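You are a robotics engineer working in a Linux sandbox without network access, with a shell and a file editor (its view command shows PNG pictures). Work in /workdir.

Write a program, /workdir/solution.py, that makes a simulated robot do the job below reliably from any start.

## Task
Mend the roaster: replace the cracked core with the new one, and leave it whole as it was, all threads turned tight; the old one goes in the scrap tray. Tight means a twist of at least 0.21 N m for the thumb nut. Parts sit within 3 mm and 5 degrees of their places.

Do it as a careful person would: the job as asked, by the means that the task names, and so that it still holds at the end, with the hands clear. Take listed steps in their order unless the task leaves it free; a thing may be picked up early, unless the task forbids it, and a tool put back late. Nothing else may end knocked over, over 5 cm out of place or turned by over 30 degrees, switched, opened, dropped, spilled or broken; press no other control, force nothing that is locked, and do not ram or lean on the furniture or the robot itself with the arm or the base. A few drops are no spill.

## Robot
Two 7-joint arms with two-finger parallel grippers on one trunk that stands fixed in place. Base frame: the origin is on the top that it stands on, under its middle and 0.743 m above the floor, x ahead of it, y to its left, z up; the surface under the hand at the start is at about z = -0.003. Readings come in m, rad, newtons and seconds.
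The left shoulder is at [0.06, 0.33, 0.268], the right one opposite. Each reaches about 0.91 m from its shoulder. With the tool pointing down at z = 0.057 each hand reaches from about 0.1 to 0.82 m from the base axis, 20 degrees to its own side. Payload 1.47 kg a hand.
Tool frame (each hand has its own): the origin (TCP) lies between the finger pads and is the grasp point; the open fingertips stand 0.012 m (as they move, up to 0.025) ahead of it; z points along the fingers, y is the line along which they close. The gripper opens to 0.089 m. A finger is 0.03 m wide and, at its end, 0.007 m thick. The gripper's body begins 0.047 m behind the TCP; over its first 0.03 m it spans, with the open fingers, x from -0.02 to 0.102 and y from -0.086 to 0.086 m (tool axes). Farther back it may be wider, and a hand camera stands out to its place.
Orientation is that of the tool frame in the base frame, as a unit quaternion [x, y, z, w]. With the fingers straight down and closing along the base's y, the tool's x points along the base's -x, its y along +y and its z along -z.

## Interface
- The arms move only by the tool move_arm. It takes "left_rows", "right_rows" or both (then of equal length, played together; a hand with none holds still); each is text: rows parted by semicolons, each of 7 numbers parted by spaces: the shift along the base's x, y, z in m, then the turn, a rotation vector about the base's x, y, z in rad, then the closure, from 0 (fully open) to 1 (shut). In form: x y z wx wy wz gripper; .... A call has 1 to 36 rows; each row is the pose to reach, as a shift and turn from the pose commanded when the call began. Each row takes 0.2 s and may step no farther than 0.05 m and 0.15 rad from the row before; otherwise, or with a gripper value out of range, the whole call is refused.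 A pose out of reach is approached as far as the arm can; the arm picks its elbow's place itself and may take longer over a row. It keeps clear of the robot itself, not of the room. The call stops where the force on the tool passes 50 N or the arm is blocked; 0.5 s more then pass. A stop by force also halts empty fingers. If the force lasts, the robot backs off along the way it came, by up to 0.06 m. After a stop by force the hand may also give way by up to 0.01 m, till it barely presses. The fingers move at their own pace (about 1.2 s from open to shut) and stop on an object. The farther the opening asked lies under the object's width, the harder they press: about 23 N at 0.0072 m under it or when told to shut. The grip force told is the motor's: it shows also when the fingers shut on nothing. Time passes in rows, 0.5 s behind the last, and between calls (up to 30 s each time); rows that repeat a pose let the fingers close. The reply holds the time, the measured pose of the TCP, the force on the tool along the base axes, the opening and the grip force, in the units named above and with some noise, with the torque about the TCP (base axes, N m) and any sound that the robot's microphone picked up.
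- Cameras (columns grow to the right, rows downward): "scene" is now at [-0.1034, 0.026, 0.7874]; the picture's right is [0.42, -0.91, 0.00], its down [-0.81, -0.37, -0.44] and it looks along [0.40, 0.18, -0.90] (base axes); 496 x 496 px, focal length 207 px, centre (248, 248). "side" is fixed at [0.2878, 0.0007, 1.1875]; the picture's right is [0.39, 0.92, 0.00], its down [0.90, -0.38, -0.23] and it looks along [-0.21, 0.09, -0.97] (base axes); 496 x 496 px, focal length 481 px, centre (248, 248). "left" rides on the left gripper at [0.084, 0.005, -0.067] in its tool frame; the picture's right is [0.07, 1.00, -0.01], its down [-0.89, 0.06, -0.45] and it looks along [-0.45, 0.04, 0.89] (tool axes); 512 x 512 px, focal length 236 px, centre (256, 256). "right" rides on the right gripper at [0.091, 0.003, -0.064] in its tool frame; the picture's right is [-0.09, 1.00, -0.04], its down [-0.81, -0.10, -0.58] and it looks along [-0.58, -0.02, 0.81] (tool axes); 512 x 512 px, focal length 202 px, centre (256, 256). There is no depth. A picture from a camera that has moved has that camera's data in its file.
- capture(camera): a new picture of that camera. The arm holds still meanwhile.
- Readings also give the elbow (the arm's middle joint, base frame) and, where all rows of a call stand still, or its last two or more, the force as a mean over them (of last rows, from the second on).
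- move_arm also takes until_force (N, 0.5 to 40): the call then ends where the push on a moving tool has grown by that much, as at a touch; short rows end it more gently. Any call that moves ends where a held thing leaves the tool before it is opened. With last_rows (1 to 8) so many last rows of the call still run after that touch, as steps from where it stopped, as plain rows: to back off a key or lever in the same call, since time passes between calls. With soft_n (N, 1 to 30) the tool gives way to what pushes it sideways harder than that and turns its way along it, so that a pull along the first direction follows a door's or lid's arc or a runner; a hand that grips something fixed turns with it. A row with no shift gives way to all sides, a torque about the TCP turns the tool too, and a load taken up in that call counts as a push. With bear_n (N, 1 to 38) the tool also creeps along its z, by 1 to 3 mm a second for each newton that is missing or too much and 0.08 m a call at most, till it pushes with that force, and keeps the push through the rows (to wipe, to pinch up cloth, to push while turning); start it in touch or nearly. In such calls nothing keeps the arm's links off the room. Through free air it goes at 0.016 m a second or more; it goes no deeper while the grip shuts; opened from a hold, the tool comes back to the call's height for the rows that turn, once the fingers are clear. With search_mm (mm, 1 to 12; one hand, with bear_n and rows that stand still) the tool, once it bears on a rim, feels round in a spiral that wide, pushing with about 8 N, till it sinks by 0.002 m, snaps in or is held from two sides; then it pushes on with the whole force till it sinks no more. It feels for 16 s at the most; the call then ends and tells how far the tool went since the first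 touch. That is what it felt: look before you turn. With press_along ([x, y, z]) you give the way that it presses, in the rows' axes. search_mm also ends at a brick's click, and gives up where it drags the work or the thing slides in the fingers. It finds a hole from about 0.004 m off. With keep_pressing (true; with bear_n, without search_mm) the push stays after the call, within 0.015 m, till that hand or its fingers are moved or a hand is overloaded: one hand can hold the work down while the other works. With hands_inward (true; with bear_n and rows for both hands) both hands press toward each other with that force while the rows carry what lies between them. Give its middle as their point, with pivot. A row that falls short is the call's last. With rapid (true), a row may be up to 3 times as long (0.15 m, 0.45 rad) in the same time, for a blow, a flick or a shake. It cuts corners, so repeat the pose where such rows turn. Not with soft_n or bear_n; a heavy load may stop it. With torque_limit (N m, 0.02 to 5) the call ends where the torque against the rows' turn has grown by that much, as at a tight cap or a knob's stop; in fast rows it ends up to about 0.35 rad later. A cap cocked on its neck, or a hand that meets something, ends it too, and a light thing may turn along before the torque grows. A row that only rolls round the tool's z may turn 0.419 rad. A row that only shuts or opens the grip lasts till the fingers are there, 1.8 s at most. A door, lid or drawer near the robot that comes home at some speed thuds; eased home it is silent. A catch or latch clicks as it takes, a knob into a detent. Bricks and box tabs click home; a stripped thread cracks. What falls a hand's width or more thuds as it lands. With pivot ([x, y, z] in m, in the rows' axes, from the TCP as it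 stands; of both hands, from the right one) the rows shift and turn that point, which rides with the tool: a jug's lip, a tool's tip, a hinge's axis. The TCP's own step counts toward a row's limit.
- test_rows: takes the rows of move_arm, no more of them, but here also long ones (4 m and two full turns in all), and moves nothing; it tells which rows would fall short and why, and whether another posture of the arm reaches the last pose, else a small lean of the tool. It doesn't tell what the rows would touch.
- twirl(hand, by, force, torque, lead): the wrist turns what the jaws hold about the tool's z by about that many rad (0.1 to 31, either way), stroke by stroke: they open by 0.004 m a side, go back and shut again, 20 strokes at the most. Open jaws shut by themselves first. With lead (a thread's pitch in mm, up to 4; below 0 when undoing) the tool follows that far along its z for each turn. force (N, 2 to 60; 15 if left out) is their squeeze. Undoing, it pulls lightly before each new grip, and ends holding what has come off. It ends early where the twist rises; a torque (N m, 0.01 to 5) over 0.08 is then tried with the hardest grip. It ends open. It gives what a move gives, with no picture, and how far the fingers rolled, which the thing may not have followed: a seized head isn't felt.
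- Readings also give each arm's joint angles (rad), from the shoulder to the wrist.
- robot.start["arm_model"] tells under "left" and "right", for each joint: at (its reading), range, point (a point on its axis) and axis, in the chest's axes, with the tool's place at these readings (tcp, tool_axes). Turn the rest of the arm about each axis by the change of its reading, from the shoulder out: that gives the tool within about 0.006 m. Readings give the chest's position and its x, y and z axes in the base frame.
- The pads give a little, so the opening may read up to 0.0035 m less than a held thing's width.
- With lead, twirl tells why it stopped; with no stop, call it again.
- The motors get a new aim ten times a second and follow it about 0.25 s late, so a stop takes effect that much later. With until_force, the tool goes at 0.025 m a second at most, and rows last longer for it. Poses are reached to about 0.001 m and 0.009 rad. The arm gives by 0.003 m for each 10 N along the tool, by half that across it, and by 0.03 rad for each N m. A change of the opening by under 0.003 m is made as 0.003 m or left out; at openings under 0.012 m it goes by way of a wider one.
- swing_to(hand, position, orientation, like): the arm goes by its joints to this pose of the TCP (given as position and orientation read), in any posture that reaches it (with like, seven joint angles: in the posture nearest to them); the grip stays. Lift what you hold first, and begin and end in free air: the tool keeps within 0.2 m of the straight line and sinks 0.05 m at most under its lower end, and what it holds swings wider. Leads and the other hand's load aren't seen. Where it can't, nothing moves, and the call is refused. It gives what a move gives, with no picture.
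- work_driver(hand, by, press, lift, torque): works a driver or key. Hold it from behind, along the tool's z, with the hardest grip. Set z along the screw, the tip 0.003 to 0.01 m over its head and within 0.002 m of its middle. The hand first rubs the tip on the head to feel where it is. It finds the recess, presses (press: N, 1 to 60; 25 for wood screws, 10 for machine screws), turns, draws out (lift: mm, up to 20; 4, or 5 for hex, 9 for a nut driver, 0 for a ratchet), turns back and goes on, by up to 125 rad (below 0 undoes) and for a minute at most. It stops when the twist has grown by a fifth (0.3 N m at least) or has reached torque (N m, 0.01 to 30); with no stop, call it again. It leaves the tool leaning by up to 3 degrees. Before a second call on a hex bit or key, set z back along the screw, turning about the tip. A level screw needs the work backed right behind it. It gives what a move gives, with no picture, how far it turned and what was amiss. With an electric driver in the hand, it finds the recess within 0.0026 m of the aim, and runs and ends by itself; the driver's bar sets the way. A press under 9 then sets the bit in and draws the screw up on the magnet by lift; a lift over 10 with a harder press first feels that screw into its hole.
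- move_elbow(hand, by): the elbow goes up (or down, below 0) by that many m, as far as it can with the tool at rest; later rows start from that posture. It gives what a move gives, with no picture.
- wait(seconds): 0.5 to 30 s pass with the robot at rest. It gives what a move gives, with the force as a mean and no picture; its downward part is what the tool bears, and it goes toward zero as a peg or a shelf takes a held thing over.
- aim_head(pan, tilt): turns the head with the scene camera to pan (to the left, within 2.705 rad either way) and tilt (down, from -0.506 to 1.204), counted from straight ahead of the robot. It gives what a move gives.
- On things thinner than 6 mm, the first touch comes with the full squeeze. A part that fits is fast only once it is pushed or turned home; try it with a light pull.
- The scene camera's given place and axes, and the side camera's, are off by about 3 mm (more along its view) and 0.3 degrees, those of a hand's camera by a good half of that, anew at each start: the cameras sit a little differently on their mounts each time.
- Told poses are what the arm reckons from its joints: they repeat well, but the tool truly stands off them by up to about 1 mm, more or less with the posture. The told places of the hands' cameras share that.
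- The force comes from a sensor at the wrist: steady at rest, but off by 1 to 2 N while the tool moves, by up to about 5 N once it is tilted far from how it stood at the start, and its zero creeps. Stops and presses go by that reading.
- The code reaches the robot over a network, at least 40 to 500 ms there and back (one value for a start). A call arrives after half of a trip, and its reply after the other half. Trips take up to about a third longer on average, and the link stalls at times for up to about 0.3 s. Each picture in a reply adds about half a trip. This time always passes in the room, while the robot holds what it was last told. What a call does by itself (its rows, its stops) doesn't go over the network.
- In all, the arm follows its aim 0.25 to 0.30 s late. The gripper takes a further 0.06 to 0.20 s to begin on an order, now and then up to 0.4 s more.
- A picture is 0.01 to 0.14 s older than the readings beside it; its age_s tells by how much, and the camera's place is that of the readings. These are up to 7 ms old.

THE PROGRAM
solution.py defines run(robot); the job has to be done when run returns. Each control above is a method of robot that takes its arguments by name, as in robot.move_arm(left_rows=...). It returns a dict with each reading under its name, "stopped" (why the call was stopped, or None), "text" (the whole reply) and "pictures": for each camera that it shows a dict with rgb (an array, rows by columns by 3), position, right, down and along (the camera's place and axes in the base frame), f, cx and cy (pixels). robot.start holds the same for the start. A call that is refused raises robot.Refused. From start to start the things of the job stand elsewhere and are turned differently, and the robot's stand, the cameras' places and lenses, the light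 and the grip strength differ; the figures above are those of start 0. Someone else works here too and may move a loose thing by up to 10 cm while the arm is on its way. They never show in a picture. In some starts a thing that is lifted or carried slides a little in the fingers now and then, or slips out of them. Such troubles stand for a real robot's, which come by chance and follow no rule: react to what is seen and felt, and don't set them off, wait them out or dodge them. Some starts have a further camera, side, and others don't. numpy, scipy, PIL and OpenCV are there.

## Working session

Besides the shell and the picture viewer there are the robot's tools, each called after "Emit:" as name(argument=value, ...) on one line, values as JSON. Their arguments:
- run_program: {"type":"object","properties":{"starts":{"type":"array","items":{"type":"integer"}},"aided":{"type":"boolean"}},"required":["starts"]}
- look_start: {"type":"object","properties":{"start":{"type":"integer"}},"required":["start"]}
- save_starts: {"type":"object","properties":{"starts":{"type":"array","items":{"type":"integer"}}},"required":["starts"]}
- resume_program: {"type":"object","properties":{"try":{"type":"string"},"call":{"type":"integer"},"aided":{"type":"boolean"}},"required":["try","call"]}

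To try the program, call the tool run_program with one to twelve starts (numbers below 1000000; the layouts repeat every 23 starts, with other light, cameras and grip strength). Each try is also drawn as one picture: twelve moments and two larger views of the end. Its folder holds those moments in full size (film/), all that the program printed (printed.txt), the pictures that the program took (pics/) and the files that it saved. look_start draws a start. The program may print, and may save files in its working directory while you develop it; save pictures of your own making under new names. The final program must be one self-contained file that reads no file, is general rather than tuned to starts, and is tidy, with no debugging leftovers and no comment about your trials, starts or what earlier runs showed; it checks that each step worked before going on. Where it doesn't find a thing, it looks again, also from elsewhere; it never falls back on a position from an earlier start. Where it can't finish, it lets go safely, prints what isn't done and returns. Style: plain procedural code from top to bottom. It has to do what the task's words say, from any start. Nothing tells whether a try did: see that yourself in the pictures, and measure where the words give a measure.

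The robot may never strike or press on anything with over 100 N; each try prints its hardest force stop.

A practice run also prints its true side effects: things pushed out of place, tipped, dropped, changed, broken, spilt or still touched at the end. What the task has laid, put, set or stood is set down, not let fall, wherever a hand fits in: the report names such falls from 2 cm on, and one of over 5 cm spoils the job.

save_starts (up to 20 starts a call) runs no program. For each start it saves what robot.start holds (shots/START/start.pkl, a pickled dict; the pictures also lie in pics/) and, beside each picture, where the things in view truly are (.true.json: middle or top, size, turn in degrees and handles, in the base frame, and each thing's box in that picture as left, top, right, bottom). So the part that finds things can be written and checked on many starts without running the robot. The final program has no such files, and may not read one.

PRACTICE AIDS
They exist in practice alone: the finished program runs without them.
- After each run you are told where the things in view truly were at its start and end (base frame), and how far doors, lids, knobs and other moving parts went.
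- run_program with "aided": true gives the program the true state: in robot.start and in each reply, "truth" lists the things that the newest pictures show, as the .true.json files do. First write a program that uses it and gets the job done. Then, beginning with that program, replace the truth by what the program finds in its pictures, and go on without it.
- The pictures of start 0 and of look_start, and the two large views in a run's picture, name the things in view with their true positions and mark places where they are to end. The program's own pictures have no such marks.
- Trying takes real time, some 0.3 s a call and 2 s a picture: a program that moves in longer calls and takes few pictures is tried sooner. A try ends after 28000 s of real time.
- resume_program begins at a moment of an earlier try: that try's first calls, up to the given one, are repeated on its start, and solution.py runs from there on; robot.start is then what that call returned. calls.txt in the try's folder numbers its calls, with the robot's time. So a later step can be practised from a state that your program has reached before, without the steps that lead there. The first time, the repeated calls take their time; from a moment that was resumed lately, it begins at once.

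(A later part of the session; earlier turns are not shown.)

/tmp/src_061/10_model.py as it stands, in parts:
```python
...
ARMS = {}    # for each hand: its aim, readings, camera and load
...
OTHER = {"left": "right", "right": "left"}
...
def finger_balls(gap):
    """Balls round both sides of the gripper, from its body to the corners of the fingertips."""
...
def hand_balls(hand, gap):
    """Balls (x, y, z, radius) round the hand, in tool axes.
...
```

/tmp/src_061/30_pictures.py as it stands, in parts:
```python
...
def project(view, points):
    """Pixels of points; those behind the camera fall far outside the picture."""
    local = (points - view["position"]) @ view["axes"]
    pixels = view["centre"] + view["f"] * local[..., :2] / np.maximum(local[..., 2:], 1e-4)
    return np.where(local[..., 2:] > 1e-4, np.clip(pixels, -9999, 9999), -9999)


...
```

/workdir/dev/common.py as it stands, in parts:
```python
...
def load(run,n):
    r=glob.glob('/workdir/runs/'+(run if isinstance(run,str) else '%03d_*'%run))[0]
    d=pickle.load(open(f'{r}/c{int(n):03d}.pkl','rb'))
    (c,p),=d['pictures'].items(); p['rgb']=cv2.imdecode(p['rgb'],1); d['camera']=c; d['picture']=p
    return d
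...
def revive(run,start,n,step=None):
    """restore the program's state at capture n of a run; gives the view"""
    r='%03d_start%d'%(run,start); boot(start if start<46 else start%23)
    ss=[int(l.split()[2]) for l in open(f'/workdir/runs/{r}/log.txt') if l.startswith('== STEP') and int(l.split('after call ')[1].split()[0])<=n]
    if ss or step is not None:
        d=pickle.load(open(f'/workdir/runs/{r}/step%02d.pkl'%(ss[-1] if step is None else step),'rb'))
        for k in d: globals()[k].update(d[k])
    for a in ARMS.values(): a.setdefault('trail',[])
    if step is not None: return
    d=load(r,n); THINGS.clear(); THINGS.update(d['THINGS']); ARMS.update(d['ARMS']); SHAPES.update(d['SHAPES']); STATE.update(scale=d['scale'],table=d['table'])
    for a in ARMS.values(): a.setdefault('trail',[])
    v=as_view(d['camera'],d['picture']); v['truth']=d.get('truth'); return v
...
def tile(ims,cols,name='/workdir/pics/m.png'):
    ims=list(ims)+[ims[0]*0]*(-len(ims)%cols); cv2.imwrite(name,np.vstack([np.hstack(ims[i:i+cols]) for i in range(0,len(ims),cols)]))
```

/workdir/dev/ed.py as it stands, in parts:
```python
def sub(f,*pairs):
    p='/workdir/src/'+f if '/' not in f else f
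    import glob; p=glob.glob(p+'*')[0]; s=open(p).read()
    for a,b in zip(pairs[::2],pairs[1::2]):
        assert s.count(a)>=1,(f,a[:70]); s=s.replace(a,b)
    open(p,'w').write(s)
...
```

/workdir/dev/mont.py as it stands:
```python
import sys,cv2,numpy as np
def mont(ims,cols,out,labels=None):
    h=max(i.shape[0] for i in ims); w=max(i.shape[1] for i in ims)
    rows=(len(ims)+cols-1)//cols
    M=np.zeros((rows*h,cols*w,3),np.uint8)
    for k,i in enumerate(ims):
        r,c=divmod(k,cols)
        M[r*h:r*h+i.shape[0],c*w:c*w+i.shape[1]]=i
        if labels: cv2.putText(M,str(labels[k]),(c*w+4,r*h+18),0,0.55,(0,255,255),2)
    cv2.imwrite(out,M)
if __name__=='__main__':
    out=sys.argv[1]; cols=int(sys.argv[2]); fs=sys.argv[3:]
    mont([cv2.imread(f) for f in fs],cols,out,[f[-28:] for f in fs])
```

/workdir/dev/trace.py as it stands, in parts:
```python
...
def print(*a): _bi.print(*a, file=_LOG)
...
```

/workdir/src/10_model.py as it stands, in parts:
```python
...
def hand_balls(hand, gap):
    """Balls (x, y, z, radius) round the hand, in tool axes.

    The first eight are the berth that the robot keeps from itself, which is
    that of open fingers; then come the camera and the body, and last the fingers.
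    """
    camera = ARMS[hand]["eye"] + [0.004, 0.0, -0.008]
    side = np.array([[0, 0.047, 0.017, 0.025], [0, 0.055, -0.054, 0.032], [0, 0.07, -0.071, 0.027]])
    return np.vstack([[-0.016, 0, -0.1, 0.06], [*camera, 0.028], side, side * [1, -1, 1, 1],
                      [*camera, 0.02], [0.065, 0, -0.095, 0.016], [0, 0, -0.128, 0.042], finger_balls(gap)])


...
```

View /workdir/pics/m.png

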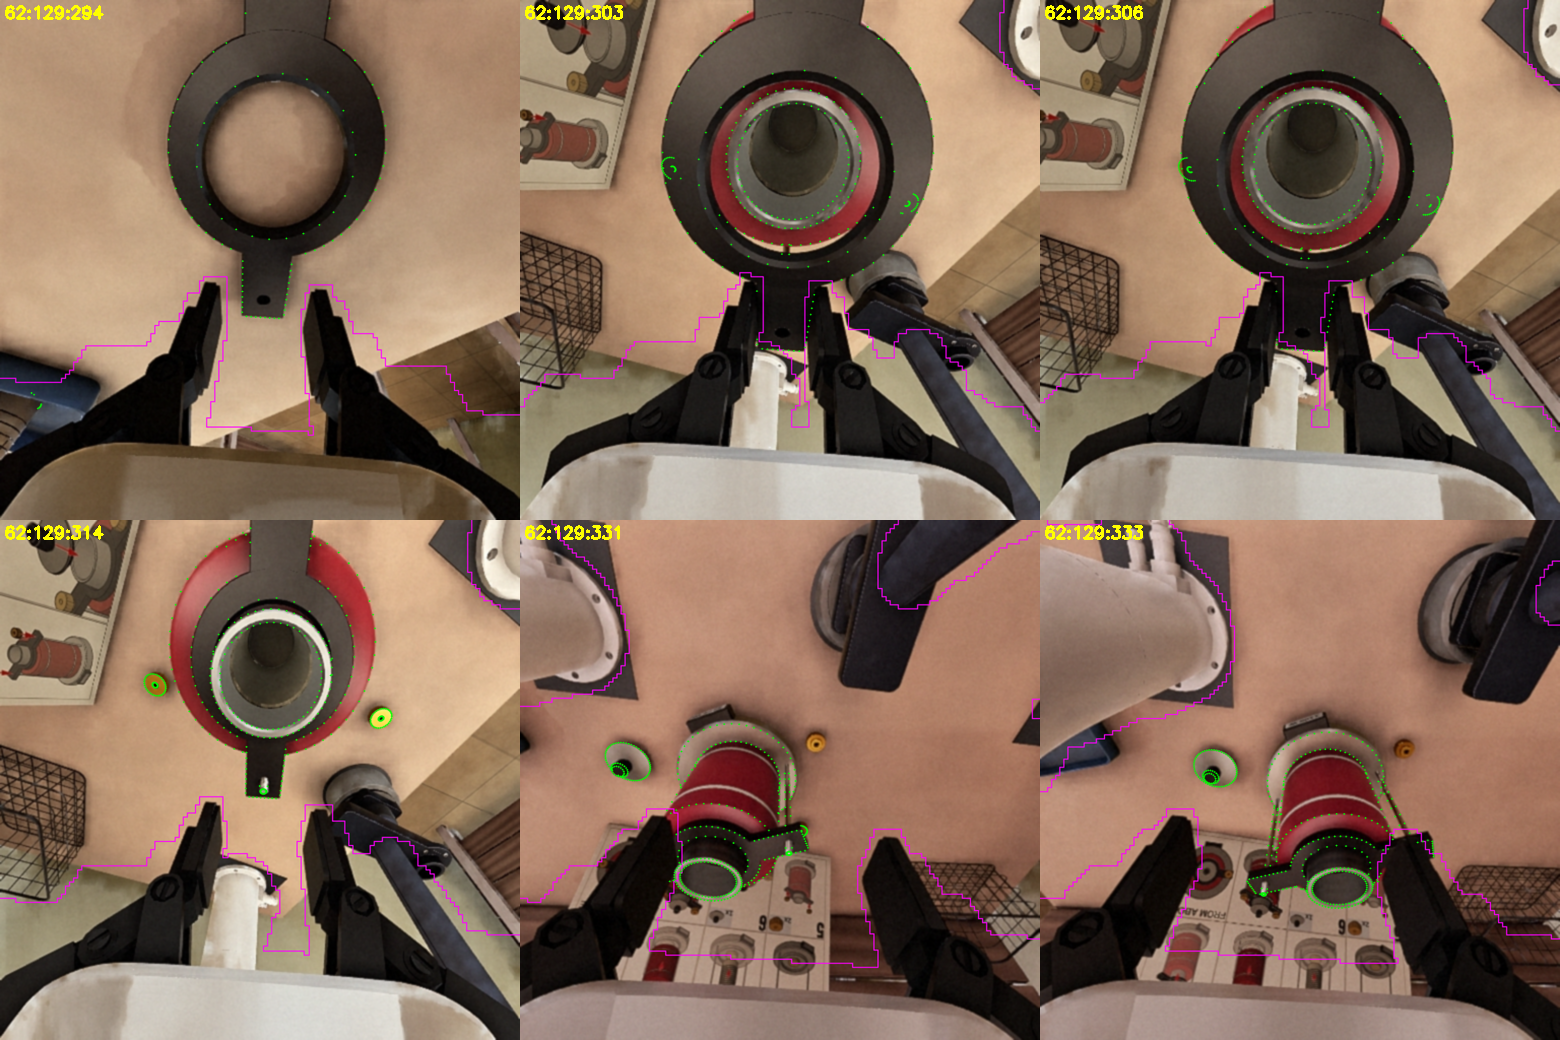

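```bash
cd /workdir && cat > /tmp/b.py <<'E'
exec(open('/workdir/dev/common.py').read())
import os
out=[]
for r in sorted(glob.glob('/workdir/runs/06[2]_*')+glob.glob('/workdir/runs/05[89]_*')):
    for f in sorted(glob.glob(r+'/c*.pkl')):
        d=pickle.load(open(f,'rb')); (c,p),=d['pictures'].items()
        A=np.array([p[k] for k in('right','down','along')]).T
        for h,a in d['ARMS'].items():
            if h==c: continue
            P=a['position']+a['tool']@[-0.04,0,-0.1]; q=(P-p['position'])@A
            if q[2]<0.05 or np.abs(q[:2]/q[2]).max()*p['f']>205: continue
            s=(P-p['position']); dist=np.linalg.norm(s); s=s/dist@a['tool']
            out.append((f,c,h,q[2]/p['f']*1000,*s))
pickle.dump(out,open('/tmp/handviews.pkl','wb')); print(len(out))
side=sorted([o for o in out if abs(o[5])>.8],key=lambda o:o[3])[:12]
for o in side: print(o[0][14:],o[1:3],np.round(o[3:],2))
print()
side=sorted([o for o in out if o[4]>.6],key=lambda o:o[3])[:8]
for o in side: print(o[0][14:],o[1:3],np.round(o[3:],2))
E
python3 /tmp/b.py
```

```text
167
062_start134/c082.pkl ('right', 'left') [ 1.08 -0.17 -0.94  0.28]
062_start134/c080.pkl ('right', 'left') [ 1.17 -0.16 -0.92  0.35]
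058_start102/c205.pkl ('left', 'right') [ 1.81 -0.41  0.81  0.41]
059_start116/c663.pkl ('left', 'right') [ 1.82  0.52 -0.85  0.05]
059_start116/c656.pkl ('left', 'right') [ 1.88  0.52 -0.85  0.09]
059_start116/c643.pkl ('left', 'right') [ 1.91  0.47 -0.85  0.21]
059_start123/c009.pkl ('scene', 'left') [ 2.3  -0.38  0.86  0.34]
059_start121/c008.pkl ('scene', 'left') [ 2.32 -0.39  0.86  0.34]

062_start125/c142.pkl ('left', 'right') [ 0.96  0.69 -0.61  0.39]
058_start102/c080.pkl ('left', 'right') [ 0.97  0.69 -0.64  0.34]
058_start102/c078.pkl ('left', 'right') [ 1.06  0.67 -0.63  0.4 ]
058_start106/c207.pkl ('right', 'left') [ 1.09  0.7  -0.16  0.69]
058_start106/c187.pkl ('right', 'left') [ 1.29  0.64 -0.14  0.75]
059_start117/c082.pkl ('left', 'right') [ 1.39  0.7  -0.67  0.24]
059_start117/c080.pkl ('left', 'right') [ 1.48  0.69 -0.66  0.29]
058_start112/c255.pkl ('left', 'right') [1.66 0.83 0.35 0.43]
```

```bash
cd /workdir && cat > dev/handview.py <<'E'
exec(open('/workdir/dev/common.py').read())
ims=[]
for a in sys.argv[1:]:
    r,s,n=map(int,a.split(':')); v=revive(r,s,n); d=load('%03d_start%d'%(r,s),n)
    h=OTHER.get(v['camera'],'left'); A=ARMS[h]; T=lambda P:A['position']+np.array(P)@A['tool'].T
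    c=project(v,T([[0,0,-0.09]]))[0]; z=((T([0,0,-0.09])-v['position'])@v['axes'][:,2]); w=0.13*v['f']/z; k=260/w
    M=np.array([[k,0,260-k*c[0]],[0,k,260-k*c[1]]]); im=cv2.warpAffine(d['picture']['rgb'][...,::-1].copy(),M,(520,520),flags=cv2.INTER_CUBIC)
    px=lambda P:(project(v,T(P))@M[:,:2].T+M[:,2])
    B=hand_balls(h,A['gap'])
    for i,b in enumerate(B):
        if 0<i<8: continue
        zz=((T(b[:3])-v['position'])@v['axes'][:,2]); s_=T(b[:3])-v['position']; s_/=np.linalg.norm(s_); s_=s_@A['tool']
        e1=np.cross(s_,[0,0,1]); e1/=np.linalg.norm(e1); e2=np.cross(s_,e1); t=np.linspace(0,2*np.pi,40)[:,None]
        cv2.polylines(im,[np.round(px(b[:3]+b[3]*(np.cos(t)*e1+np.sin(t)*e2))*16).astype(np.int32)],True,(0,0,255) if i==0 else (0,200,0),1,cv2.LINE_AA,4)
    cv2.putText(im,a,(4,16),0,.6,(0,255,255),1,cv2.LINE_AA); ims.append(im)
tile(ims,3)
E
python3 dev/handview.py 62:134:82 62:134:80 62:125:142 58:102:80 58:106:207 59:116:663
```

```text
(no output)
```

View /workdir/pics/m.png

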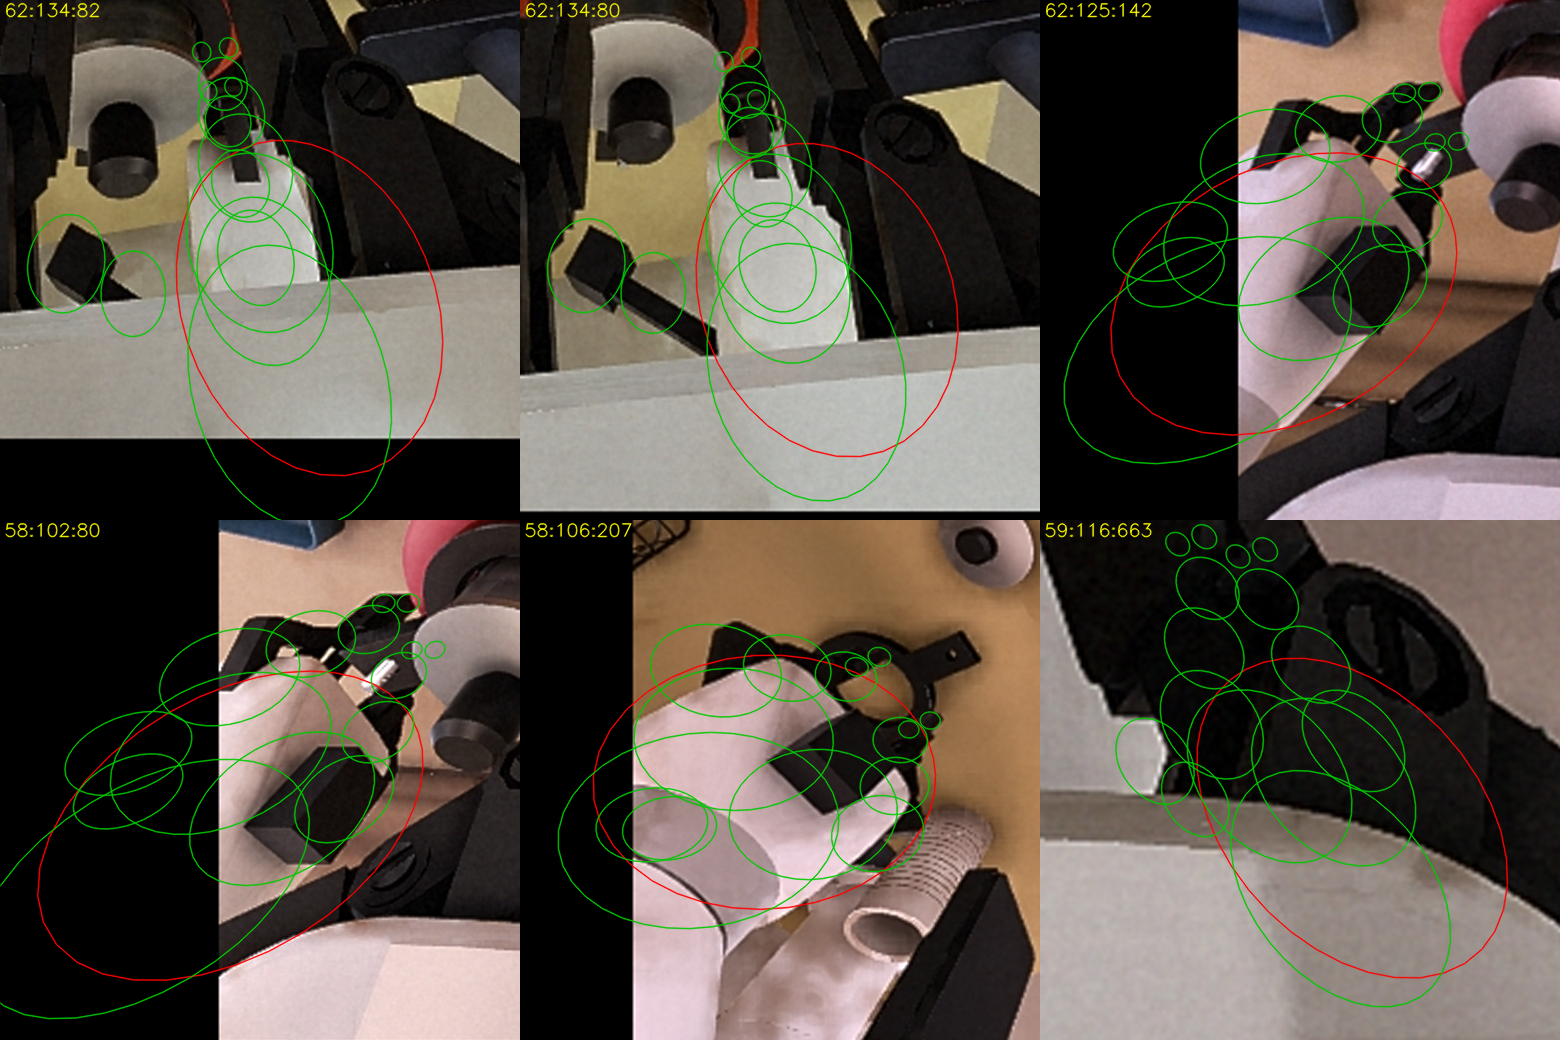

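```bash
cd /workdir && cat > /tmp/c.py <<'E'
exec(open('/workdir/dev/common.py').read())
from scipy.optimize import least_squares
ims=[];V={}
for a in ['62:125:142','58:102:80','58:106:207','58:106:187','59:117:82','58:112:255']:
    r,s,n=map(int,a.split(':')); v=revive(r,s,n); d=load('%03d_start%d'%(r,s),n)
    h=OTHER.get(v['camera'],'left'); A=dict(ARMS[h]); T=lambda P,A=A:A['position']+np.array(P)@A['tool'].T
    c=project(v,T([[-0.05,0,-0.09]]))[0]; z=((T([-0.05,0,-0.09])-v['position'])@v['axes'][:,2]); w=0.07*v['f']/z; k=260/w
    M=np.array([[k,0,260-k*c[0]],[0,k,260-k*c[1]]]); im=cv2.warpAffine(d['picture']['rgb'][...,::-1].copy(),M,(520,520),flags=cv2.INTER_CUBIC)
    im=(255*(im/255.)**0.5).astype(np.uint8)
    px=lambda P,v=v,T=T,M=M:(project(v,T(P))@M[:,:2].T+M[:,2])
    for x in (-0.03,-0.05,-0.07,-0.09):
        for zz in (-0.06,-0.08,-0.1):
            p=px([[x,0,zz]])[0]; cv2.circle(im,tuple(int(t) for t in p),2,(0,255,0) if x==-0.05 else (0,0,255),-1)
            if zz==-0.06: cv2.putText(im,str(int(x*1000)),(int(p[0])+3,int(p[1])),0,.4,(0,255,255),1,cv2.LINE_AA)
    cv2.putText(im,a+' '+h,(4,16),0,.6,(0,255,255),1,cv2.LINE_AA); ims.append(im)
    print(a,h,(v['position']-A['position'])@A['tool'],A['eye'])
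tile(ims,3)
E
python3 /tmp/c.py
```

```text
62:125:142 right [-0.2614  0.1959 -0.2278] [ 0.0849  0.0007 -0.069 ]
58:102:80 right [-0.26    0.2051 -0.2056] [ 0.0848  0.0018 -0.0681]
58:106:207 left [-0.2545  0.0497 -0.315 ] [ 0.0912  0.0014 -0.0702]
58:106:187 left [-0.2585  0.0479 -0.3583] [ 0.0912  0.0014 -0.0702]
59:117:82 right [-0.3239  0.27   -0.1953] [ 0.0919  0.0022 -0.0679]
58:112:255 right [-0.4617 -0.178  -0.3185] [ 0.0854  0.0049 -0.064 ]
```

View /workdir/pics/m.png

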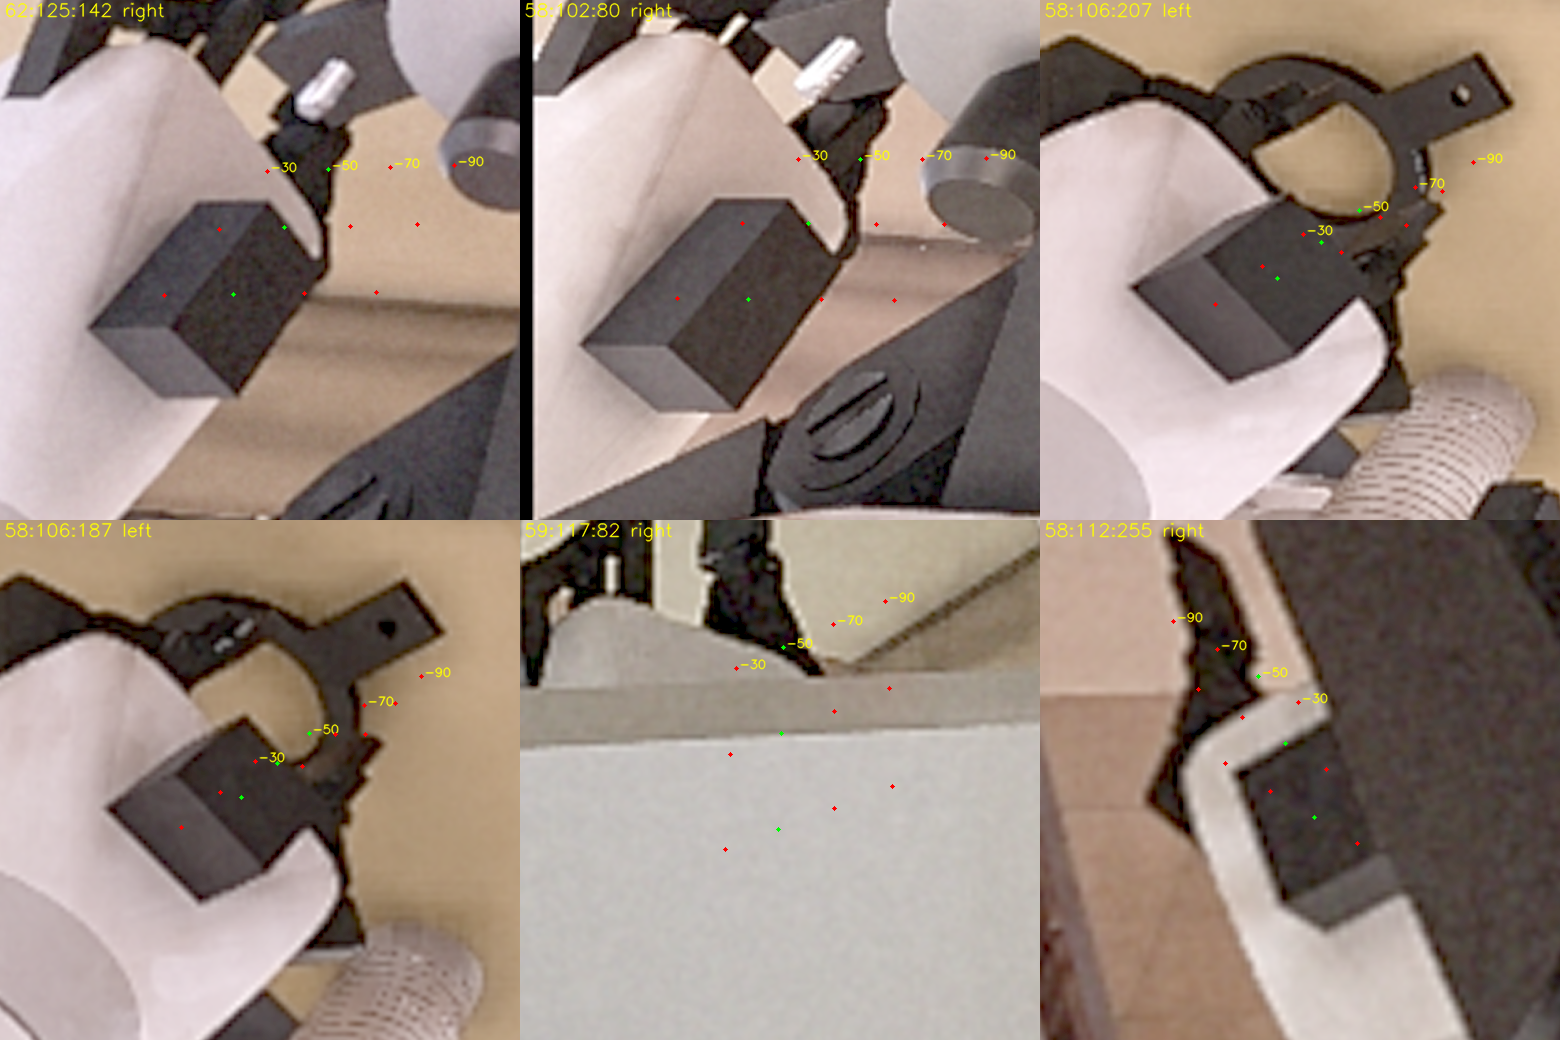

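```bash
cd /workdir && cat > /tmp/d.py <<'E'
exec(open('/workdir/dev/common.py').read())
from scipy.optimize import least_squares
obs={'62:125:142':[(0,1,0,270,202),(0,-1,0,325,272),(0,-1,1,237,396),(0,1,1,174,328),(1,1,0,200,203),(1,1,1,88,327),(1,-1,1,163,397)],
     '58:106:207':[(0,1,0,248,197),(0,1,1,165,257),(0,-1,1,255,357),(1,1,1,90,287),(1,-1,1,190,382)],
     '58:112:255':[(0,1,0,197,253),(0,1,1,243,383),(0,-1,1,345,335),(1,1,1,287,410)]}
PX={}
for a in obs:
    r,s,n=map(int,a.split(':')); v=revive(r,s,n)
    h=OTHER.get(v['camera'],'left'); A=dict(ARMS[h]); T=lambda P,A=A:A['position']+np.array(P)@A['tool'].T
    c=project(v,T([[-0.05,0,-0.09]]))[0]; z=((T([-0.05,0,-0.09])-v['position'])@v['axes'][:,2]); w=0.07*v['f']/z; k=260/w
    M=np.array([[k,0,260-k*c[0]],[0,k,260-k*c[1]]])
    PX[a]=lambda P,v=v,T=T,M=M:(project(v,T(P))@M[:,:2].T+M[:,2])
def res(p):
    return np.concatenate([(PX[a]([[p[i],p[5]+j*p[2],p[3+k]] for i,j,k,_,_ in o])-np.array(o)[:,3:]).ravel() for a,o in obs.items()])
s=least_squares(res,[-.05,-.03,.012,-.08,-.11,0]); print(s.x,np.abs(s.fun).max(),s.fun.std())
E
python3 /tmp/d.py; grep -n "BERTH\|BODY\|FINGERS\|hand_balls" src/*.py
```

```text
[-0.0555 -0.0346  0.0153 -0.083  -0.1176 -0.0004] 4.703057565109077 2.021967876337927
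src/10_model.py:90:UPPER_ARM, FOREARM, WRIST, BERTH, BODY, FINGERS = 6, 14, 23, 30, 38, 45
src/10_model.py:171:def hand_balls(hand, gap):
src/10_model.py:202:    return np.vstack([hand_balls(hand, ARMS[hand]["gap"])]
src/10_model.py:249:    for part, left_out, margin in ((slice(UPPER_ARM, BERTH), (), 0.01), (slice(BODY, FINGERS), (), 0.003),
src/10_model.py:250:                                   (slice(FINGERS, None), skip, 0.003)):
src/30_pictures.py:55:        outfit = hand_balls(hand, ARMS[hand]["gap"])
src/60_handling.py:128:    return bool(best_plan(hand, ways, hand_balls(hand, kind_of(name)["opening"]), ["table", name], tries=100))
src/60_handling.py:176:    outfit = hand_balls(hand, jaws_for(name)[1])
src/60_handling.py:229:    plan = best_plan(hand, ways, np.vstack([hand_balls(hand, gap), [0.0, 0.0, above, radius]]), skip)
src/60_handling.py:471:            if (block_distances(centres[0], obstacles(["walls"])).min(1) - radii)[BODY:].min() > 0.015:
```

```bash
cd /workdir && python3 - <<'E'
exec(open('dev/ed.py').read())
sub('10','6, 14, 23, 30, 38, 45','6, 14, 23, 30, 38, 46',
'''that of open fingers; then come the camera and the body, and last the fingers.''',
'''that of open fingers; then come the camera, the box on the other side and the
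    body, and last the fingers.''',
'''[*camera, 0.02], [0.065, 0, -0.095, 0.016], [0, 0, -0.128, 0.042], finger_balls(gap)])''',
'''[*camera, 0.02], [0.065, 0, -0.095, 0.016], [-0.039, 0, -0.1, 0.027],
                      [0, 0, -0.128, 0.042], finger_balls(gap)])''')
E
sed -n 45,66p src/30_pictures.py
cat > dev/contacts.py <<'E'
import re,glob,sys,numpy as np
for r in sys.argv[1:]:
  for f in sorted(glob.glob('/workdir/runs/%03d_*/log.txt'%int(r))):
    hits=[]
    for l in open(f):
        m=re.match(r'#(\d+) \S+ (\w+) (\w).* F\[(.*?)\] .* g([\d.]+)/(\d+)',l)
        if m and int(m[6])<5 and np.linalg.norm(eval('['+m[4]+']'))>4.5: hits.append(f"{m[1]}{m[2][0]}:{np.linalg.norm(eval('['+m[4]+']')):.0f}")
    if hits: print(f.split('/')[3],' '.join(hits[:14]),len(hits))
E
python3 dev/contacts.py 57 58 59 62
```

```text
    rows, columns = view["smooth"].shape[:2]
    ray = rays(view, np.stack(np.meshgrid(np.arange(1.5, columns, 4), np.arange(1.5, rows, 4)), -1))
    mask = hits(ray / np.linalg.norm(ray, axis=2, keepdims=True)).astype(np.float32)
    return cv2.resize(cv2.dilate(mask, np.ones((3, 3))), (columns, rows), interpolation=cv2.INTER_NEAREST) > 0


def robot_balls(camera):
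    """Balls round the mast and the arms, leaving out the camera's own hand."""
    balls = [MAST_BALLS[:-1]]
    for hand in ARMS:
        outfit = hand_balls(hand, ARMS[hand]["gap"])
        centres, radii = arm_balls(hand, outfit=outfit[:0] if hand == camera else outfit)
        balls.append(np.c_[centres[0], 1.1 * radii])
    return np.vstack(balls)


def meets_balls(eye, ray, balls, length=np.inf):
    """Which unit rays from an eye meet a ball within their length."""
    offsets, radii = balls[:, :3] - eye, balls[:, 3]
    distances = np.linalg.norm(offsets, axis=1)
    seen = distances > radii + 0.012
    tangents = np.sqrt(distances[seen] ** 2 - radii[seen] ** 2)
062_start125 90m:6 92m:6 2
062_start129 341m:8 343m:8 373m:12 375m:11 4
```

```bash
cd /workdir && cat src/60_handling.py
```

```text
# ---------------------------------------------------------------- handling

FACET = np.pi / 6
# The ways to take a part, best first: the hand's lean, where along the fingertips
# the part is held and, on a thread, the stroke in facets.
NUT_STYLES = [(0.0, 0.0, 10), (0.0, 0.0, 8), (0.0, 0.0, 6), (0.0, 0.0, 4), (0.22, 0.003, 4),
              (0.32, -0.001, 4), (0.3, 0.003, 2), (0.42, 0.001, 2), (0.48, 0.0, 1)]
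PLAIN_STYLES = [(0.0, 0.0, 0), (0.25, 0.005, 0), (0.45, 0.009, 0), (0.45, 0.0, 0)]
# The same for a nut that lies close by something.
CORNER_STYLES = [(0.0, -0.01), (0.25, -0.01), (0.0, 0.01), (0.4, -0.007)]
# Where a part is tried round its seat, in units of its play.
FEELING_ROUND = [(0, 0), (1, 0), (-1, 0), (0.5, 0.9), (-0.5, -0.9), (-0.5, 0.9), (0.5, -0.9),
                 (2, 0), (-2, 0)]


def has_fallen_over(name):
    return THINGS[name]["where"] == "loose" and is_round([name]) and tilt_of(name) > 0.55


def nominal_hold(name, lean=0.0, along=0.0, end=0.0):
    """A part's pose in the tool's frame when it is taken with a lean, from one end."""
    kind, tool = kind_of(name), pointing_down(end, lean)
    aside, above = STATE["scale"] * np.array(kind["grip"])
    tips = np.array([along, 0.0, tip_reach(STATE["scale"] * kind["width"])])
    spot = UP * (above + (0.013 - along) * np.sin(lean)) - aside * heading(end)
    return tips - spot @ tool, tool.T


def rescue_hold(name, lean, turn=0.0, along=0.0):
    """The same for a part that lies anyhow, with the hand's lean counted from the vertical."""
    above, width, depth = STATE["scale"] * np.array(fallen_kind_of(name)["rescue"])
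    place, axes = pose_of(name)
    tool = pointing_down(bearing(axes[:, 1]) + np.pi / 2 + turn, lean)
    spot = place + (0.65 if along else 1.0) * above * axes[:, 2]
    dip = 0.012 * abs(np.sin(lean)) - along * np.sin(lean)
    depth = min(depth, (spot[2] - bottom_of(name) - 0.002 - dip) / np.cos(lean))
    return [along, 0.0, tip_reach(width) - depth] + (place - spot) @ tool, tool.T @ axes


def styles_for(name, places):
    """The ways to hold a part at some places, best first: for each its holds and its stroke."""
    ends = [0.0] if is_round([name]) and tilt_of(name) < 0.1 else [0.0, np.pi]
    if has_fallen_over(name):
        styles = [([rescue_hold(name, lean)], 0.0) for lean in (0.42, 0.22, 0.0, -0.3)]
    else:
        usual = NUT_STYLES if "nut" in name and "seated" in places else PLAIN_STYLES
        styles = [([nominal_hold(name, lean, along, end) for end in ends], facets * FACET)
                  for lean, along, facets in usual]
    if "nut" in name and places == ["loose"]:
        styles += [([rescue_hold(name, lean, turn, along) for turn in YAWS[::2]], 0.0)
                   for lean, along in CORNER_STYLES]
    return styles


def jaws_for(name):
    """How wide a part is where it is taken, and how wide the fingers come."""
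    kind = fallen_kind_of(name)
    if THINGS[name]["where"] in ARMS:
        width = ARMS[THINGS[name]["where"]]["width"]
    else:
        width = STATE["scale"] * (kind["rescue"][1] if has_fallen_over(name) else kind["width"])
    return width, kind["opening"] if width < kind["opening"] else FULL_GAP


def hold_of(name):
    return THINGS[name]["place"], THINGS[name]["axes"]


def hold_on_edge(name, lean):
    """A hold that stands a slanting part on its lowest point, with the hand at a lean."""
    (place, axes), tool = hold_of(name), pointing_down(0.0, lean)
    hull = place + STATE["scale"] * hull_of(name) @ axes.T
    return hull[(hull @ tool[2]).argmin()], tool.T


def hand_pose(hold, place, axes):
    """The tool's pose that has a held part at a place."""
    tool = axes @ hold[1].T
    return place - tool @ hold[0], tool


def parking_scores(name, hands, taken):
    """How well each cell suits a part: bare, clear of some blocks and within reach of the hands.

    Between both hands it is to have room for a hand from any side.
    """
    berth = max(kind_of(name)["berth"], 0.11 * (len(hands) > 1))
    room = np.minimum(depth_in(STATE["bare"]) + 0.015, STATE["clutter"])
    room = np.minimum(room, block_distances(grid_at(-0.4), taken).min(2))
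    score = np.minimum(room - berth, 0.0) * 3 + np.minimum(room - berth, 0.03)
    score -= 0.1 * np.abs(apart(GRID.T, pose_of("base")[0]).T - 0.15 - berth)
    score -= 0.5 * np.maximum(0.16 - depth_in(inside(SHAPES["table"], -0.3)), 0)
    for hand in ARMS:
        reach = apart(GRID.T, ARMS[hand]["shoulder"]).T
        score -= np.maximum(0.18 - reach, 0) + (hand in hands) * np.maximum(np.abs(reach - 0.43) - 0.18, 0)
    return np.where(room < 0.6 * kind_of(name)["berth"], -np.inf, score)


def parking_spots(name, hands):
    """Some places for a part, each with its drawback; they leave room for the larger parts still to come."""
    taken, seated = obstacles(("table", name)), parts_that_are("seated")
    for later in ("jacket", "yoke"):
        if later in seated and "new core" not in seated and kind_of(later)["berth"] > kind_of(name)["berth"]:
            score = np.max([parking_scores(later, [hand], taken) for hand in ARMS], axis=0)
            taken.append(block(GRID.reshape(-1, 2)[score.argmax()], 0.0, 0.065))
    score, spots = parking_scores(name, hands, taken), []
    while len(spots) < 8 and score.max() > -np.inf:
        cell = np.unravel_index(score.argmax(), score.shape)
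        spots.append((at_height(GRID[cell], STATE["table"]), -0.3 * score[cell]))
        score[apart(GRID.T, GRID[cell]).T < 0.07] = -np.inf
    return spots


def tray_spots():
    """The middle of the tray and places toward its sides, each with its drawback."""
    _, _, yaw, *half_size = SHAPES["tray"][0][:5]
    spare = np.clip(np.subtract(half_size, TRAY_MARGIN), 0.0, 0.035)
    shifts = [about(UP * yaw) @ [*spare * [x, y], 0.0] for x in (0, 1, -1) for y in (0, 1, -1)]
    return [(STATE["tray"] + shift, 0.5 * np.linalg.norm(shift)) for shift in shifts]


def is_handy(hand, name, spot):
    """Whether a hand could take a part from a place on the table."""
    hold = nominal_hold(name)
    ways = [[hand_pose(hold, spot, axes)] for axes in about(np.outer(YAWS, UP))]
    return bool(best_plan(hand, ways, hand_balls(hand, kind_of(name)["opening"]), ["table", name], tries=100))


def choices_at(hand, name, where):
    """The poses open to a part at a place, with their drawbacks; and what the fingers may touch."""
    turns = about(np.outer(YAWS, UP))
    if where == "seated":
        spots, skip = [(seat_of(name), 0.0)], parts_that_are("seated")
        if name == "yoke":
            turns = [pose_of(name if name in skip else "base")[1]]
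        elif "nut" in name:
            turns = about(np.outer(np.linspace(-np.pi, np.pi, 48, endpoint=False), UP))
        elif "core" in name:
            clear_of_rods = np.add.outer([0, np.pi], [-0.8, -0.5, -0.25, 0.25, 0.5, 0.8])
            turns = about(np.outer(clear_of_rods, UP)) @ pose_of("base")[1]
    elif where == "loose":
        spots, skip = [(pose_of(name)[0], 0.0)], ["table", name]
        skip += [b for b in obstacles() if b[-1] < bottom_of(name) + 0.004
                 or block_distances(middle_of(name), [b]) < 0]
        if tilt_of(name) > 3.0:
            turns = turns @ pose_of(name)[1]
        elif not is_round([name]) or tilt_of(name) > 0.1:
            turns = [pose_of(name)[1]]
    elif where == "tray":
        spots, skip = tray_spots(), ["table", "tray"]
    else:
        spots = parking_spots(name, [hand] if where == "aside" else list(ARMS))
        turns, skip = turns[::2], ["table", name]
        if where == "midway":
            spots = [(spot, cost + 0.05 * (not is_handy(OTHER[hand], name, spot))) for spot, cost in spots]
    return [(spot, axes, cost) for spot, cost in spots for axes in turns
            if 0.12 < apart(spot, ARMS[hand]["shoulder"]) < 0.8], skip


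def plan_at(hand, name, hold, where, stroke=0.0):
    """A plan to take a part where it is, or to put it: seated, in the tray, aside or midway."""
    (choices, skip), lift = choices_at(hand, name, where), 0.09
    if where == "seated":
        lift = max(0.05, on_part("base", UP * 0.205)[2] - seat_of(name)[2])
    stages = [(lift, 0.0), (0.0, 0.0)]
    if stroke and where == "seated":
        stages += [(0.0, stroke * share) for share in (0.25, 0.5, 0.75, 1.0)] + [(lift, stroke)]
    ways = [[hand_pose(hold, spot + UP * height, about(UP * turn) @ axes) for height, turn in stages]
            for spot, axes, _ in choices]
    slanting = ways and ways[0][0][1][2, 2] > -0.85
    if slanting:
        ways = [[(way[0][0], pointing_down(bearing(way[0][1][:, 0])))] + way for way in ways]
    costs = np.array([choice[2] for choice in choices])
    outfit = hand_balls(hand, jaws_for(name)[1])
    if where in ("aside", "midway") and name == "yoke":
        outfit = np.vstack([outfit, load_balls(name, hold)])
    plan = ways and best_plan(hand, ways, outfit, skip, costs, tries=min(400 + 8 * len(ways), 800))
    if not plan or slanting and plan["room"] < ROOM_ENOUGH / 2:
        return None
    spot, axes, _ = choices[plan["index"]]
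    return {**plan, "hold": hold, "spot": spot, "axes": axes, "lift": lift, "stroke": stroke,
            "where": where}


def choose_hold(name, places, senses=(1, -1)):
    """A plan for the first of some places, with a hand and a hold that serve at all of them, or None.

    It is in the first style that has room, or else in the roomiest. The senses
    are those in which a nut turns at these places.
    """
    options = []
    for rank, (holds, stroke) in enumerate(styles_for(name, places)):
        for hand, hold in product(ARMS, holds):
            plans = list(takewhile(bool, (plan_at(hand, name, hold, where, sense * stroke)
                                          for where, sense in zip(places, senses))))
            if len(plans) == len(places):
                ease = min(min(plan["room"], ROOM_ENOUGH) - 0.005 * plan["failures"] for plan in plans)
                merit = ease - 0.0004 * rank + 0.03 * sum(plan["score"] for plan in plans)
                options.append((merit, ease, plans[0]))
        if any(ease >= ROOM_ENOUGH for _, ease, _ in options):
            break
    return max(options, key=lambda option: option[0])[2] if options else None


def choose_grip(name, goal):
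    """A plan to take a part, if there is one, and where it can then go: to its goal or midway."""
    here, errand = THINGS[name]["where"], goal if tilt_of(name) < 0.1 else "midway"
    for spare in (0.005, 0.015, 0.025):
        trim_clutter(name, spare)
        if tilt_of(name) < 1.7 and (plan := choose_hold(name, [here, errand])):
            return plan, errand
        if plan := choose_hold(name, [here]):
            return plan, "midway"
    return None, None


def dragging_plan(name, hand, length):
    """A plan that sets the open fingers astride a lying tube's foot end and draws them along its axis."""
    radius, axis = STATE["scale"] * kind_of(name)["walls"][0][0], heading(bearing(pose_of(name)[1][:, 2]))
    gap = min(1.5 * radius, FULL_GAP)
    above = np.sqrt(radius ** 2 - (gap / 2) ** 2) + tip_reach(gap)
    astride = on_part(name, UP * 0.035) + UP * above
    stages = ((0.07, 0.0), (0.0, 0.0), (0.0, length), (0.07, length))
    ways = [[(astride + UP * height - pull * axis, pointing_down(bearing(way * axis)))
             for height, pull in stages] for way in (1, -1)]
    skip = ["table", name] + [other for other in parts_that_are("loose") if not kind_of(other)["walls"]]
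    plan = best_plan(hand, ways, np.vstack([hand_balls(hand, gap), [0.0, 0.0, above, radius]]), skip)
    return plan and {**plan, "gap": gap, "pull": -length * axis}


def drag_out(name):
    """Pull a lying tube out of a corner, where a hand has room for that."""
    for length, hand in product((0.1, 0.05), ARMS):
        plan = dragging_plan(name, hand, length)
        if plan and travel(plan):
            move(hand, gap=plan["gap"])
            if recheck_part(name, [look(hand)]) and lower(hand, 0.09, 0.005):
                move(hand, ARMS[hand]["aim"] + plan["pull"], step=0.004, bear_n=12.0)
                shift_model([name], plan["pull"])
                rise(hand, 0.07)
            return


def reach_for(name, plan):
    """Put the open fingers round a part; False where it has turned out to be elsewhere."""
    hand, kind, views = plan["hand"], kind_of(name), []
    ARMS[hand]["width"], opening = jaws_for(name)
    if abs(ARMS[hand]["gap"] - opening) > 0.003:
        move(hand, gap=opening)
    if not travel(plan):
        raise Setback(f"the {hand} arm finds no clear route to the {name}")
    over = STATE["scale"] * (kind["solids"][-1][-1] - kind["grip"][1]) + 0.014
    over += 0.025 * has_fallen_over(name)
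    for _ in range(2):
        views.append(look(hand))
        if not recheck_part(name, views):
            return False
        place, axes = pose_of(name)
        if is_round([name]):
            axes = about(np.cross(plan["axes"][:, 2], axes[:, 2])) @ plan["axes"]
            set_pose(name, place, axes)
        if np.linalg.norm(turn_between(plan["axes"], axes)) > 0.2:
            return False
        move(hand, *hand_pose(plan["hold"], place + UP * over, axes))
    depth = hand_pose(plan["hold"], place, axes)[0][2]
    if lower(hand, ARMS[hand]["position"][2] - depth, 0.004):
        if ARMS[hand]["position"][2] > depth + 0.004:
            raise Setback(f"the fingers met something above the {name}")
        rise(hand, 0.001)
    return True


def close_on(name, hand):
    arm = ARMS[hand]
    arm["idle force"], arm["idle moment"] = arm["force"], arm["moment"]
    move(hand, gap=0.0)
    if "nut" in name and has_fallen_over(name):
        arm["width"] = np.clip(arm["gap"], 0.014, arm["width"])
    if not grips(hand):
        raise Setback(f"the fingers did not close on the {name}")


def pick(name, goal):
    """Take a part up, if it is still where it was seen, and note where the hand can bring it."""
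    plan, errand = choose_grip(name, goal)
    if not plan:
        if has_fallen_over(name) and kind_of(name)["walls"]:
            drag_out(name)
        if name in parts_that_are("loose"):
            lose(name)
        raise Setback(f"no hand can get at the {name}")
    hand = plan["hand"]
    if not reach_for(name, plan):
        return
    close_on(name, hand)
    gently = kind_of(name)["entry"] + 0.004 if plan["where"] == "seated" else 0.006
    if plan["where"] == "seated" and plan["stroke"]:
        unscrew(name, plan)
    set_pose(name, *pose_of(name), hand)
    THINGS[name]["place"][1] = 0.0
    ARMS[hand].update(errand=errand, stroke=-plan["stroke"], hold=plan["hold"])
    start = ARMS[hand]["aim"]
    if rise(hand, gently, 0.003, until_force=9.0)["stopped"]:
        move(hand, start, step=0.003, until_force=12.0)
        let_go(name, plan["where"])
        raise Setback(f"the {name} is caught")
    rise(hand, plan["lift"] - gently)


def let_go(name, where):
    hand, opening = THINGS[name]["where"], jaws_for(name)[1]
    set_pose(name, *pose_of(name), where)
    move(hand, gap=opening)
    rise(hand, 0.05 if "nut" in name and where == "seated" else 0.065)


def set_down(name, plan):
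    """Stand a held part on the table or in the tray; True where it is then seen there."""
    hand, spot = plan["hand"], plan["spot"]
    view = look(hand)
    if not recheck_neighbours(spot, view):
        return False
    if plan["where"] == "tray" and not (STATE.pop("tray confirmed", False) or tray_has_stayed(view)):
        STATE["tray confirmed"] = recheck_tray()
        return False
    known = recheck_hold(name, view)
    hold = plan["hold"] if "on edge" in plan else hold_of(name)
    if np.linalg.norm(turn_between(hold[1], plan["hold"][1])) > 0.1:
        return False
    position, tool = hand_pose(hold, spot, plan["axes"])
    move(hand, at_height(position, ARMS[hand]["aim"][2]), tool)
    touched = (lower(hand, ARMS[hand]["position"][2] - position[2] - 0.005, 0.005)
               or lower(hand, 0.012 if known else 0.04))
    if not touched or ARMS[hand]["position"][2] > position[2] + 0.02:
        STATE["bare"] &= apart(GRID.T, spot).T > 0.04
        raise Setback(f"the {name} did not come down where it should")
    set_pose(name, at_height(pose_of(name)[0], spot[2]), plan["axes"])
    let_go(name, "loose")
    if len(plan["way"]) > 2:
        move(hand, *plan["way"][0])
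    if len(plan["way"]) > 2 or "on edge" in plan:
        lose(name)
        return False
    return recheck_part(name, [look(hand)])


def insert(name, plan):
    """Line a held part up with its seat and lower it in, feeling round where it rests on a rim.

    A nut is first stood off-centre on its rod, to feel how high the rod ends.
    """
    hand, kind = plan["hand"], kind_of(name)
    views, entry, proud = [], STATE["scale"] * kind["entry"], 0.003

    def line_up(offset=0.0):
        place = at_height(seat_of(name) + offset, pose_of(name)[0][2])
        axes = plan["axes"] if is_round([name]) else pose_of("base")[1]
        move(hand, *hand_pose(hold_of(name), place, axes))

    def check_hold():
        views.append(look(hand))
        if not (recheck_hold(name, views[-1]) and holds_well(name)):
            raise Setback(f"the {name} has slid in the fingers")

    for next_height in (entry + 0.022, entry + 0.004):
        check_hold()
        if not recheck_roaster(views):
            withdraw(hand)
            return False
        support = [PARTS[name][2]]
        fit(support, views, level_spread(support, 0.0007, 0.01), least=0.6)
        line_up()
        if lower(hand, height_of(name) - next_height, 0.005):
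            raise Setback(f"the {name} met something above its seat")
    if "nut" in name:
        line_up(0.004 * ARMS[hand]["tool"][:, 1])
        if not lower(hand, 0.008):
            raise Setback(f"the {name} does not meet its rod")
        sight = pose_of(name)[0] - views[-1]["position"]
        shift_model(seated_but(name), sight / sight[2] * (height_of(name) - entry))
        rise(hand, 0.002)
        proud = entry - 0.0022
    for x, y in FEELING_ROUND:
        line_up(plan["axes"] @ [x, y, 0] * kind["play"])
        touched = lower(hand, height_of(name) + 0.004)
        if touched and height_of(name) >= proud and "nut" not in name:
            check_hold()
        if touched and height_of(name) < proud:
            return True
        rise(hand, 0.003)
    raise Setback(f"the {name} does not go into its seat")


def holds_well(name):
    """Whether a part still sits in the fingers much as it was taken."""
    (place, axes), taken = hold_of(name), ARMS[THINGS[name]["where"]]["hold"]
    if "nut" in name and abs(place[0] - taken[0][0]) > 0.0015:
        return False
    return np.linalg.norm(turn_between(axes, taken[1])) < 0.1


def follow_nut(name):
    """A nut seen close by its rod can only be on it; turn the roaster's model to agree."""
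    (middle, axes), place, seat = pose_of("base"), pose_of(name)[0], seat_of(name)
    if 0.002 < apart(place, seat) < 0.011:
        turn = about(UP * (bearing(place - middle) - bearing(seat - middle)))
        move_model(seated_but(name), middle, turn @ axes)


def sits_right(name, views, proud=0.0):
    """Whether pictures show a part in its seat, or so much above it."""
    fit_roaster(seated_but(name), views)
    if fit([name], views, level_spread([name], 0.0015, 0.01, 0.002)) < least_share(name):
        lose(name)
        return False
    if "nut" in name:
        follow_nut(name)
    miss = pose_of(name)[0] - seat_of(name)
    return np.linalg.norm(miss - UP * np.clip(miss[2], 0.0, proud)) < 0.003


def refit(name, plan):
    """Put a held part in its seat, and see that it is there."""
    hand = plan["hand"]
    if not insert(name, plan):
        return False
    place, axes = pose_of(name)
    set_pose(name, place, about(UP * bearing(axes[:, 0])))
    if plan["stroke"]:
        run_down(name, plan)
        set_pose(name, *pose_of(name), hand)
    let_go(name, "seated")
    if not sits_right(name, [look(hand)], 0.003 if plan["stroke"] else 0.0):
        raise Setback(f"the {name} does not sit right")
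    return True


def deliver(name, goal):
    """Take a held part where its hand can bring it; True where it is then at its goal."""
    hand = THINGS[name]["where"]
    arm = ARMS[hand]
    plan = (plan_at(hand, name, hold_of(name), arm["errand"], arm["stroke"])
            or plan_at(hand, name, hold_of(name), "midway"))
    axis = hold_of(name)[1][:, 2]
    for lean in sorted((-1.05, -0.9, -0.75, 0.0),
                       key=lambda lean: 0.1 * abs(lean) - pointing_down(0.0, lean)[2] @ axis):
        if plan is None:
            plan = plan_at(hand, name, hold_on_edge(name, lean), "midway")
            plan = plan and {**plan, "on edge": True}
    if plan is None:
        raise Setback(f"there is no place to put the {name}")
    if not travel(plan):
        raise Setback(f"the {hand} arm finds no clear route with the {name}")
    done = refit(name, plan) if plan["where"] == "seated" else set_down(name, plan)
    return done and goal in (plan["where"], "aside")


def withdraw(hand):
    """Bring a hand up clear of everything, open unless it carries a part."""
    arm, turn = ARMS[hand], 0.0
    for attempt in range(8):
        for name in parts_that_are(hand):
            if not grips(hand):
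                lose(name)
        try:
            if not parts_that_are(hand) and arm["closure"] > 0.9:
                move(hand, gap=arm["gap"] + 0.014)
            centres, radii = arm_balls(hand)
            if (block_distances(centres[0], obstacles(["walls"])).min(1) - radii)[BODY:].min() > 0.015:
                return
            if turn:
                move(hand, tool=about(UP * turn) @ arm["aimed tool"], torque_limit=0.2)
            rise(hand, 0.03, 0.005, until_force=9.0)
            turn = 0.0
        except Setback as setback:
            print(f"While drawing back, {setback}.")
            turn = 0.2 * (-1) ** attempt * ("short" in str(setback))
```

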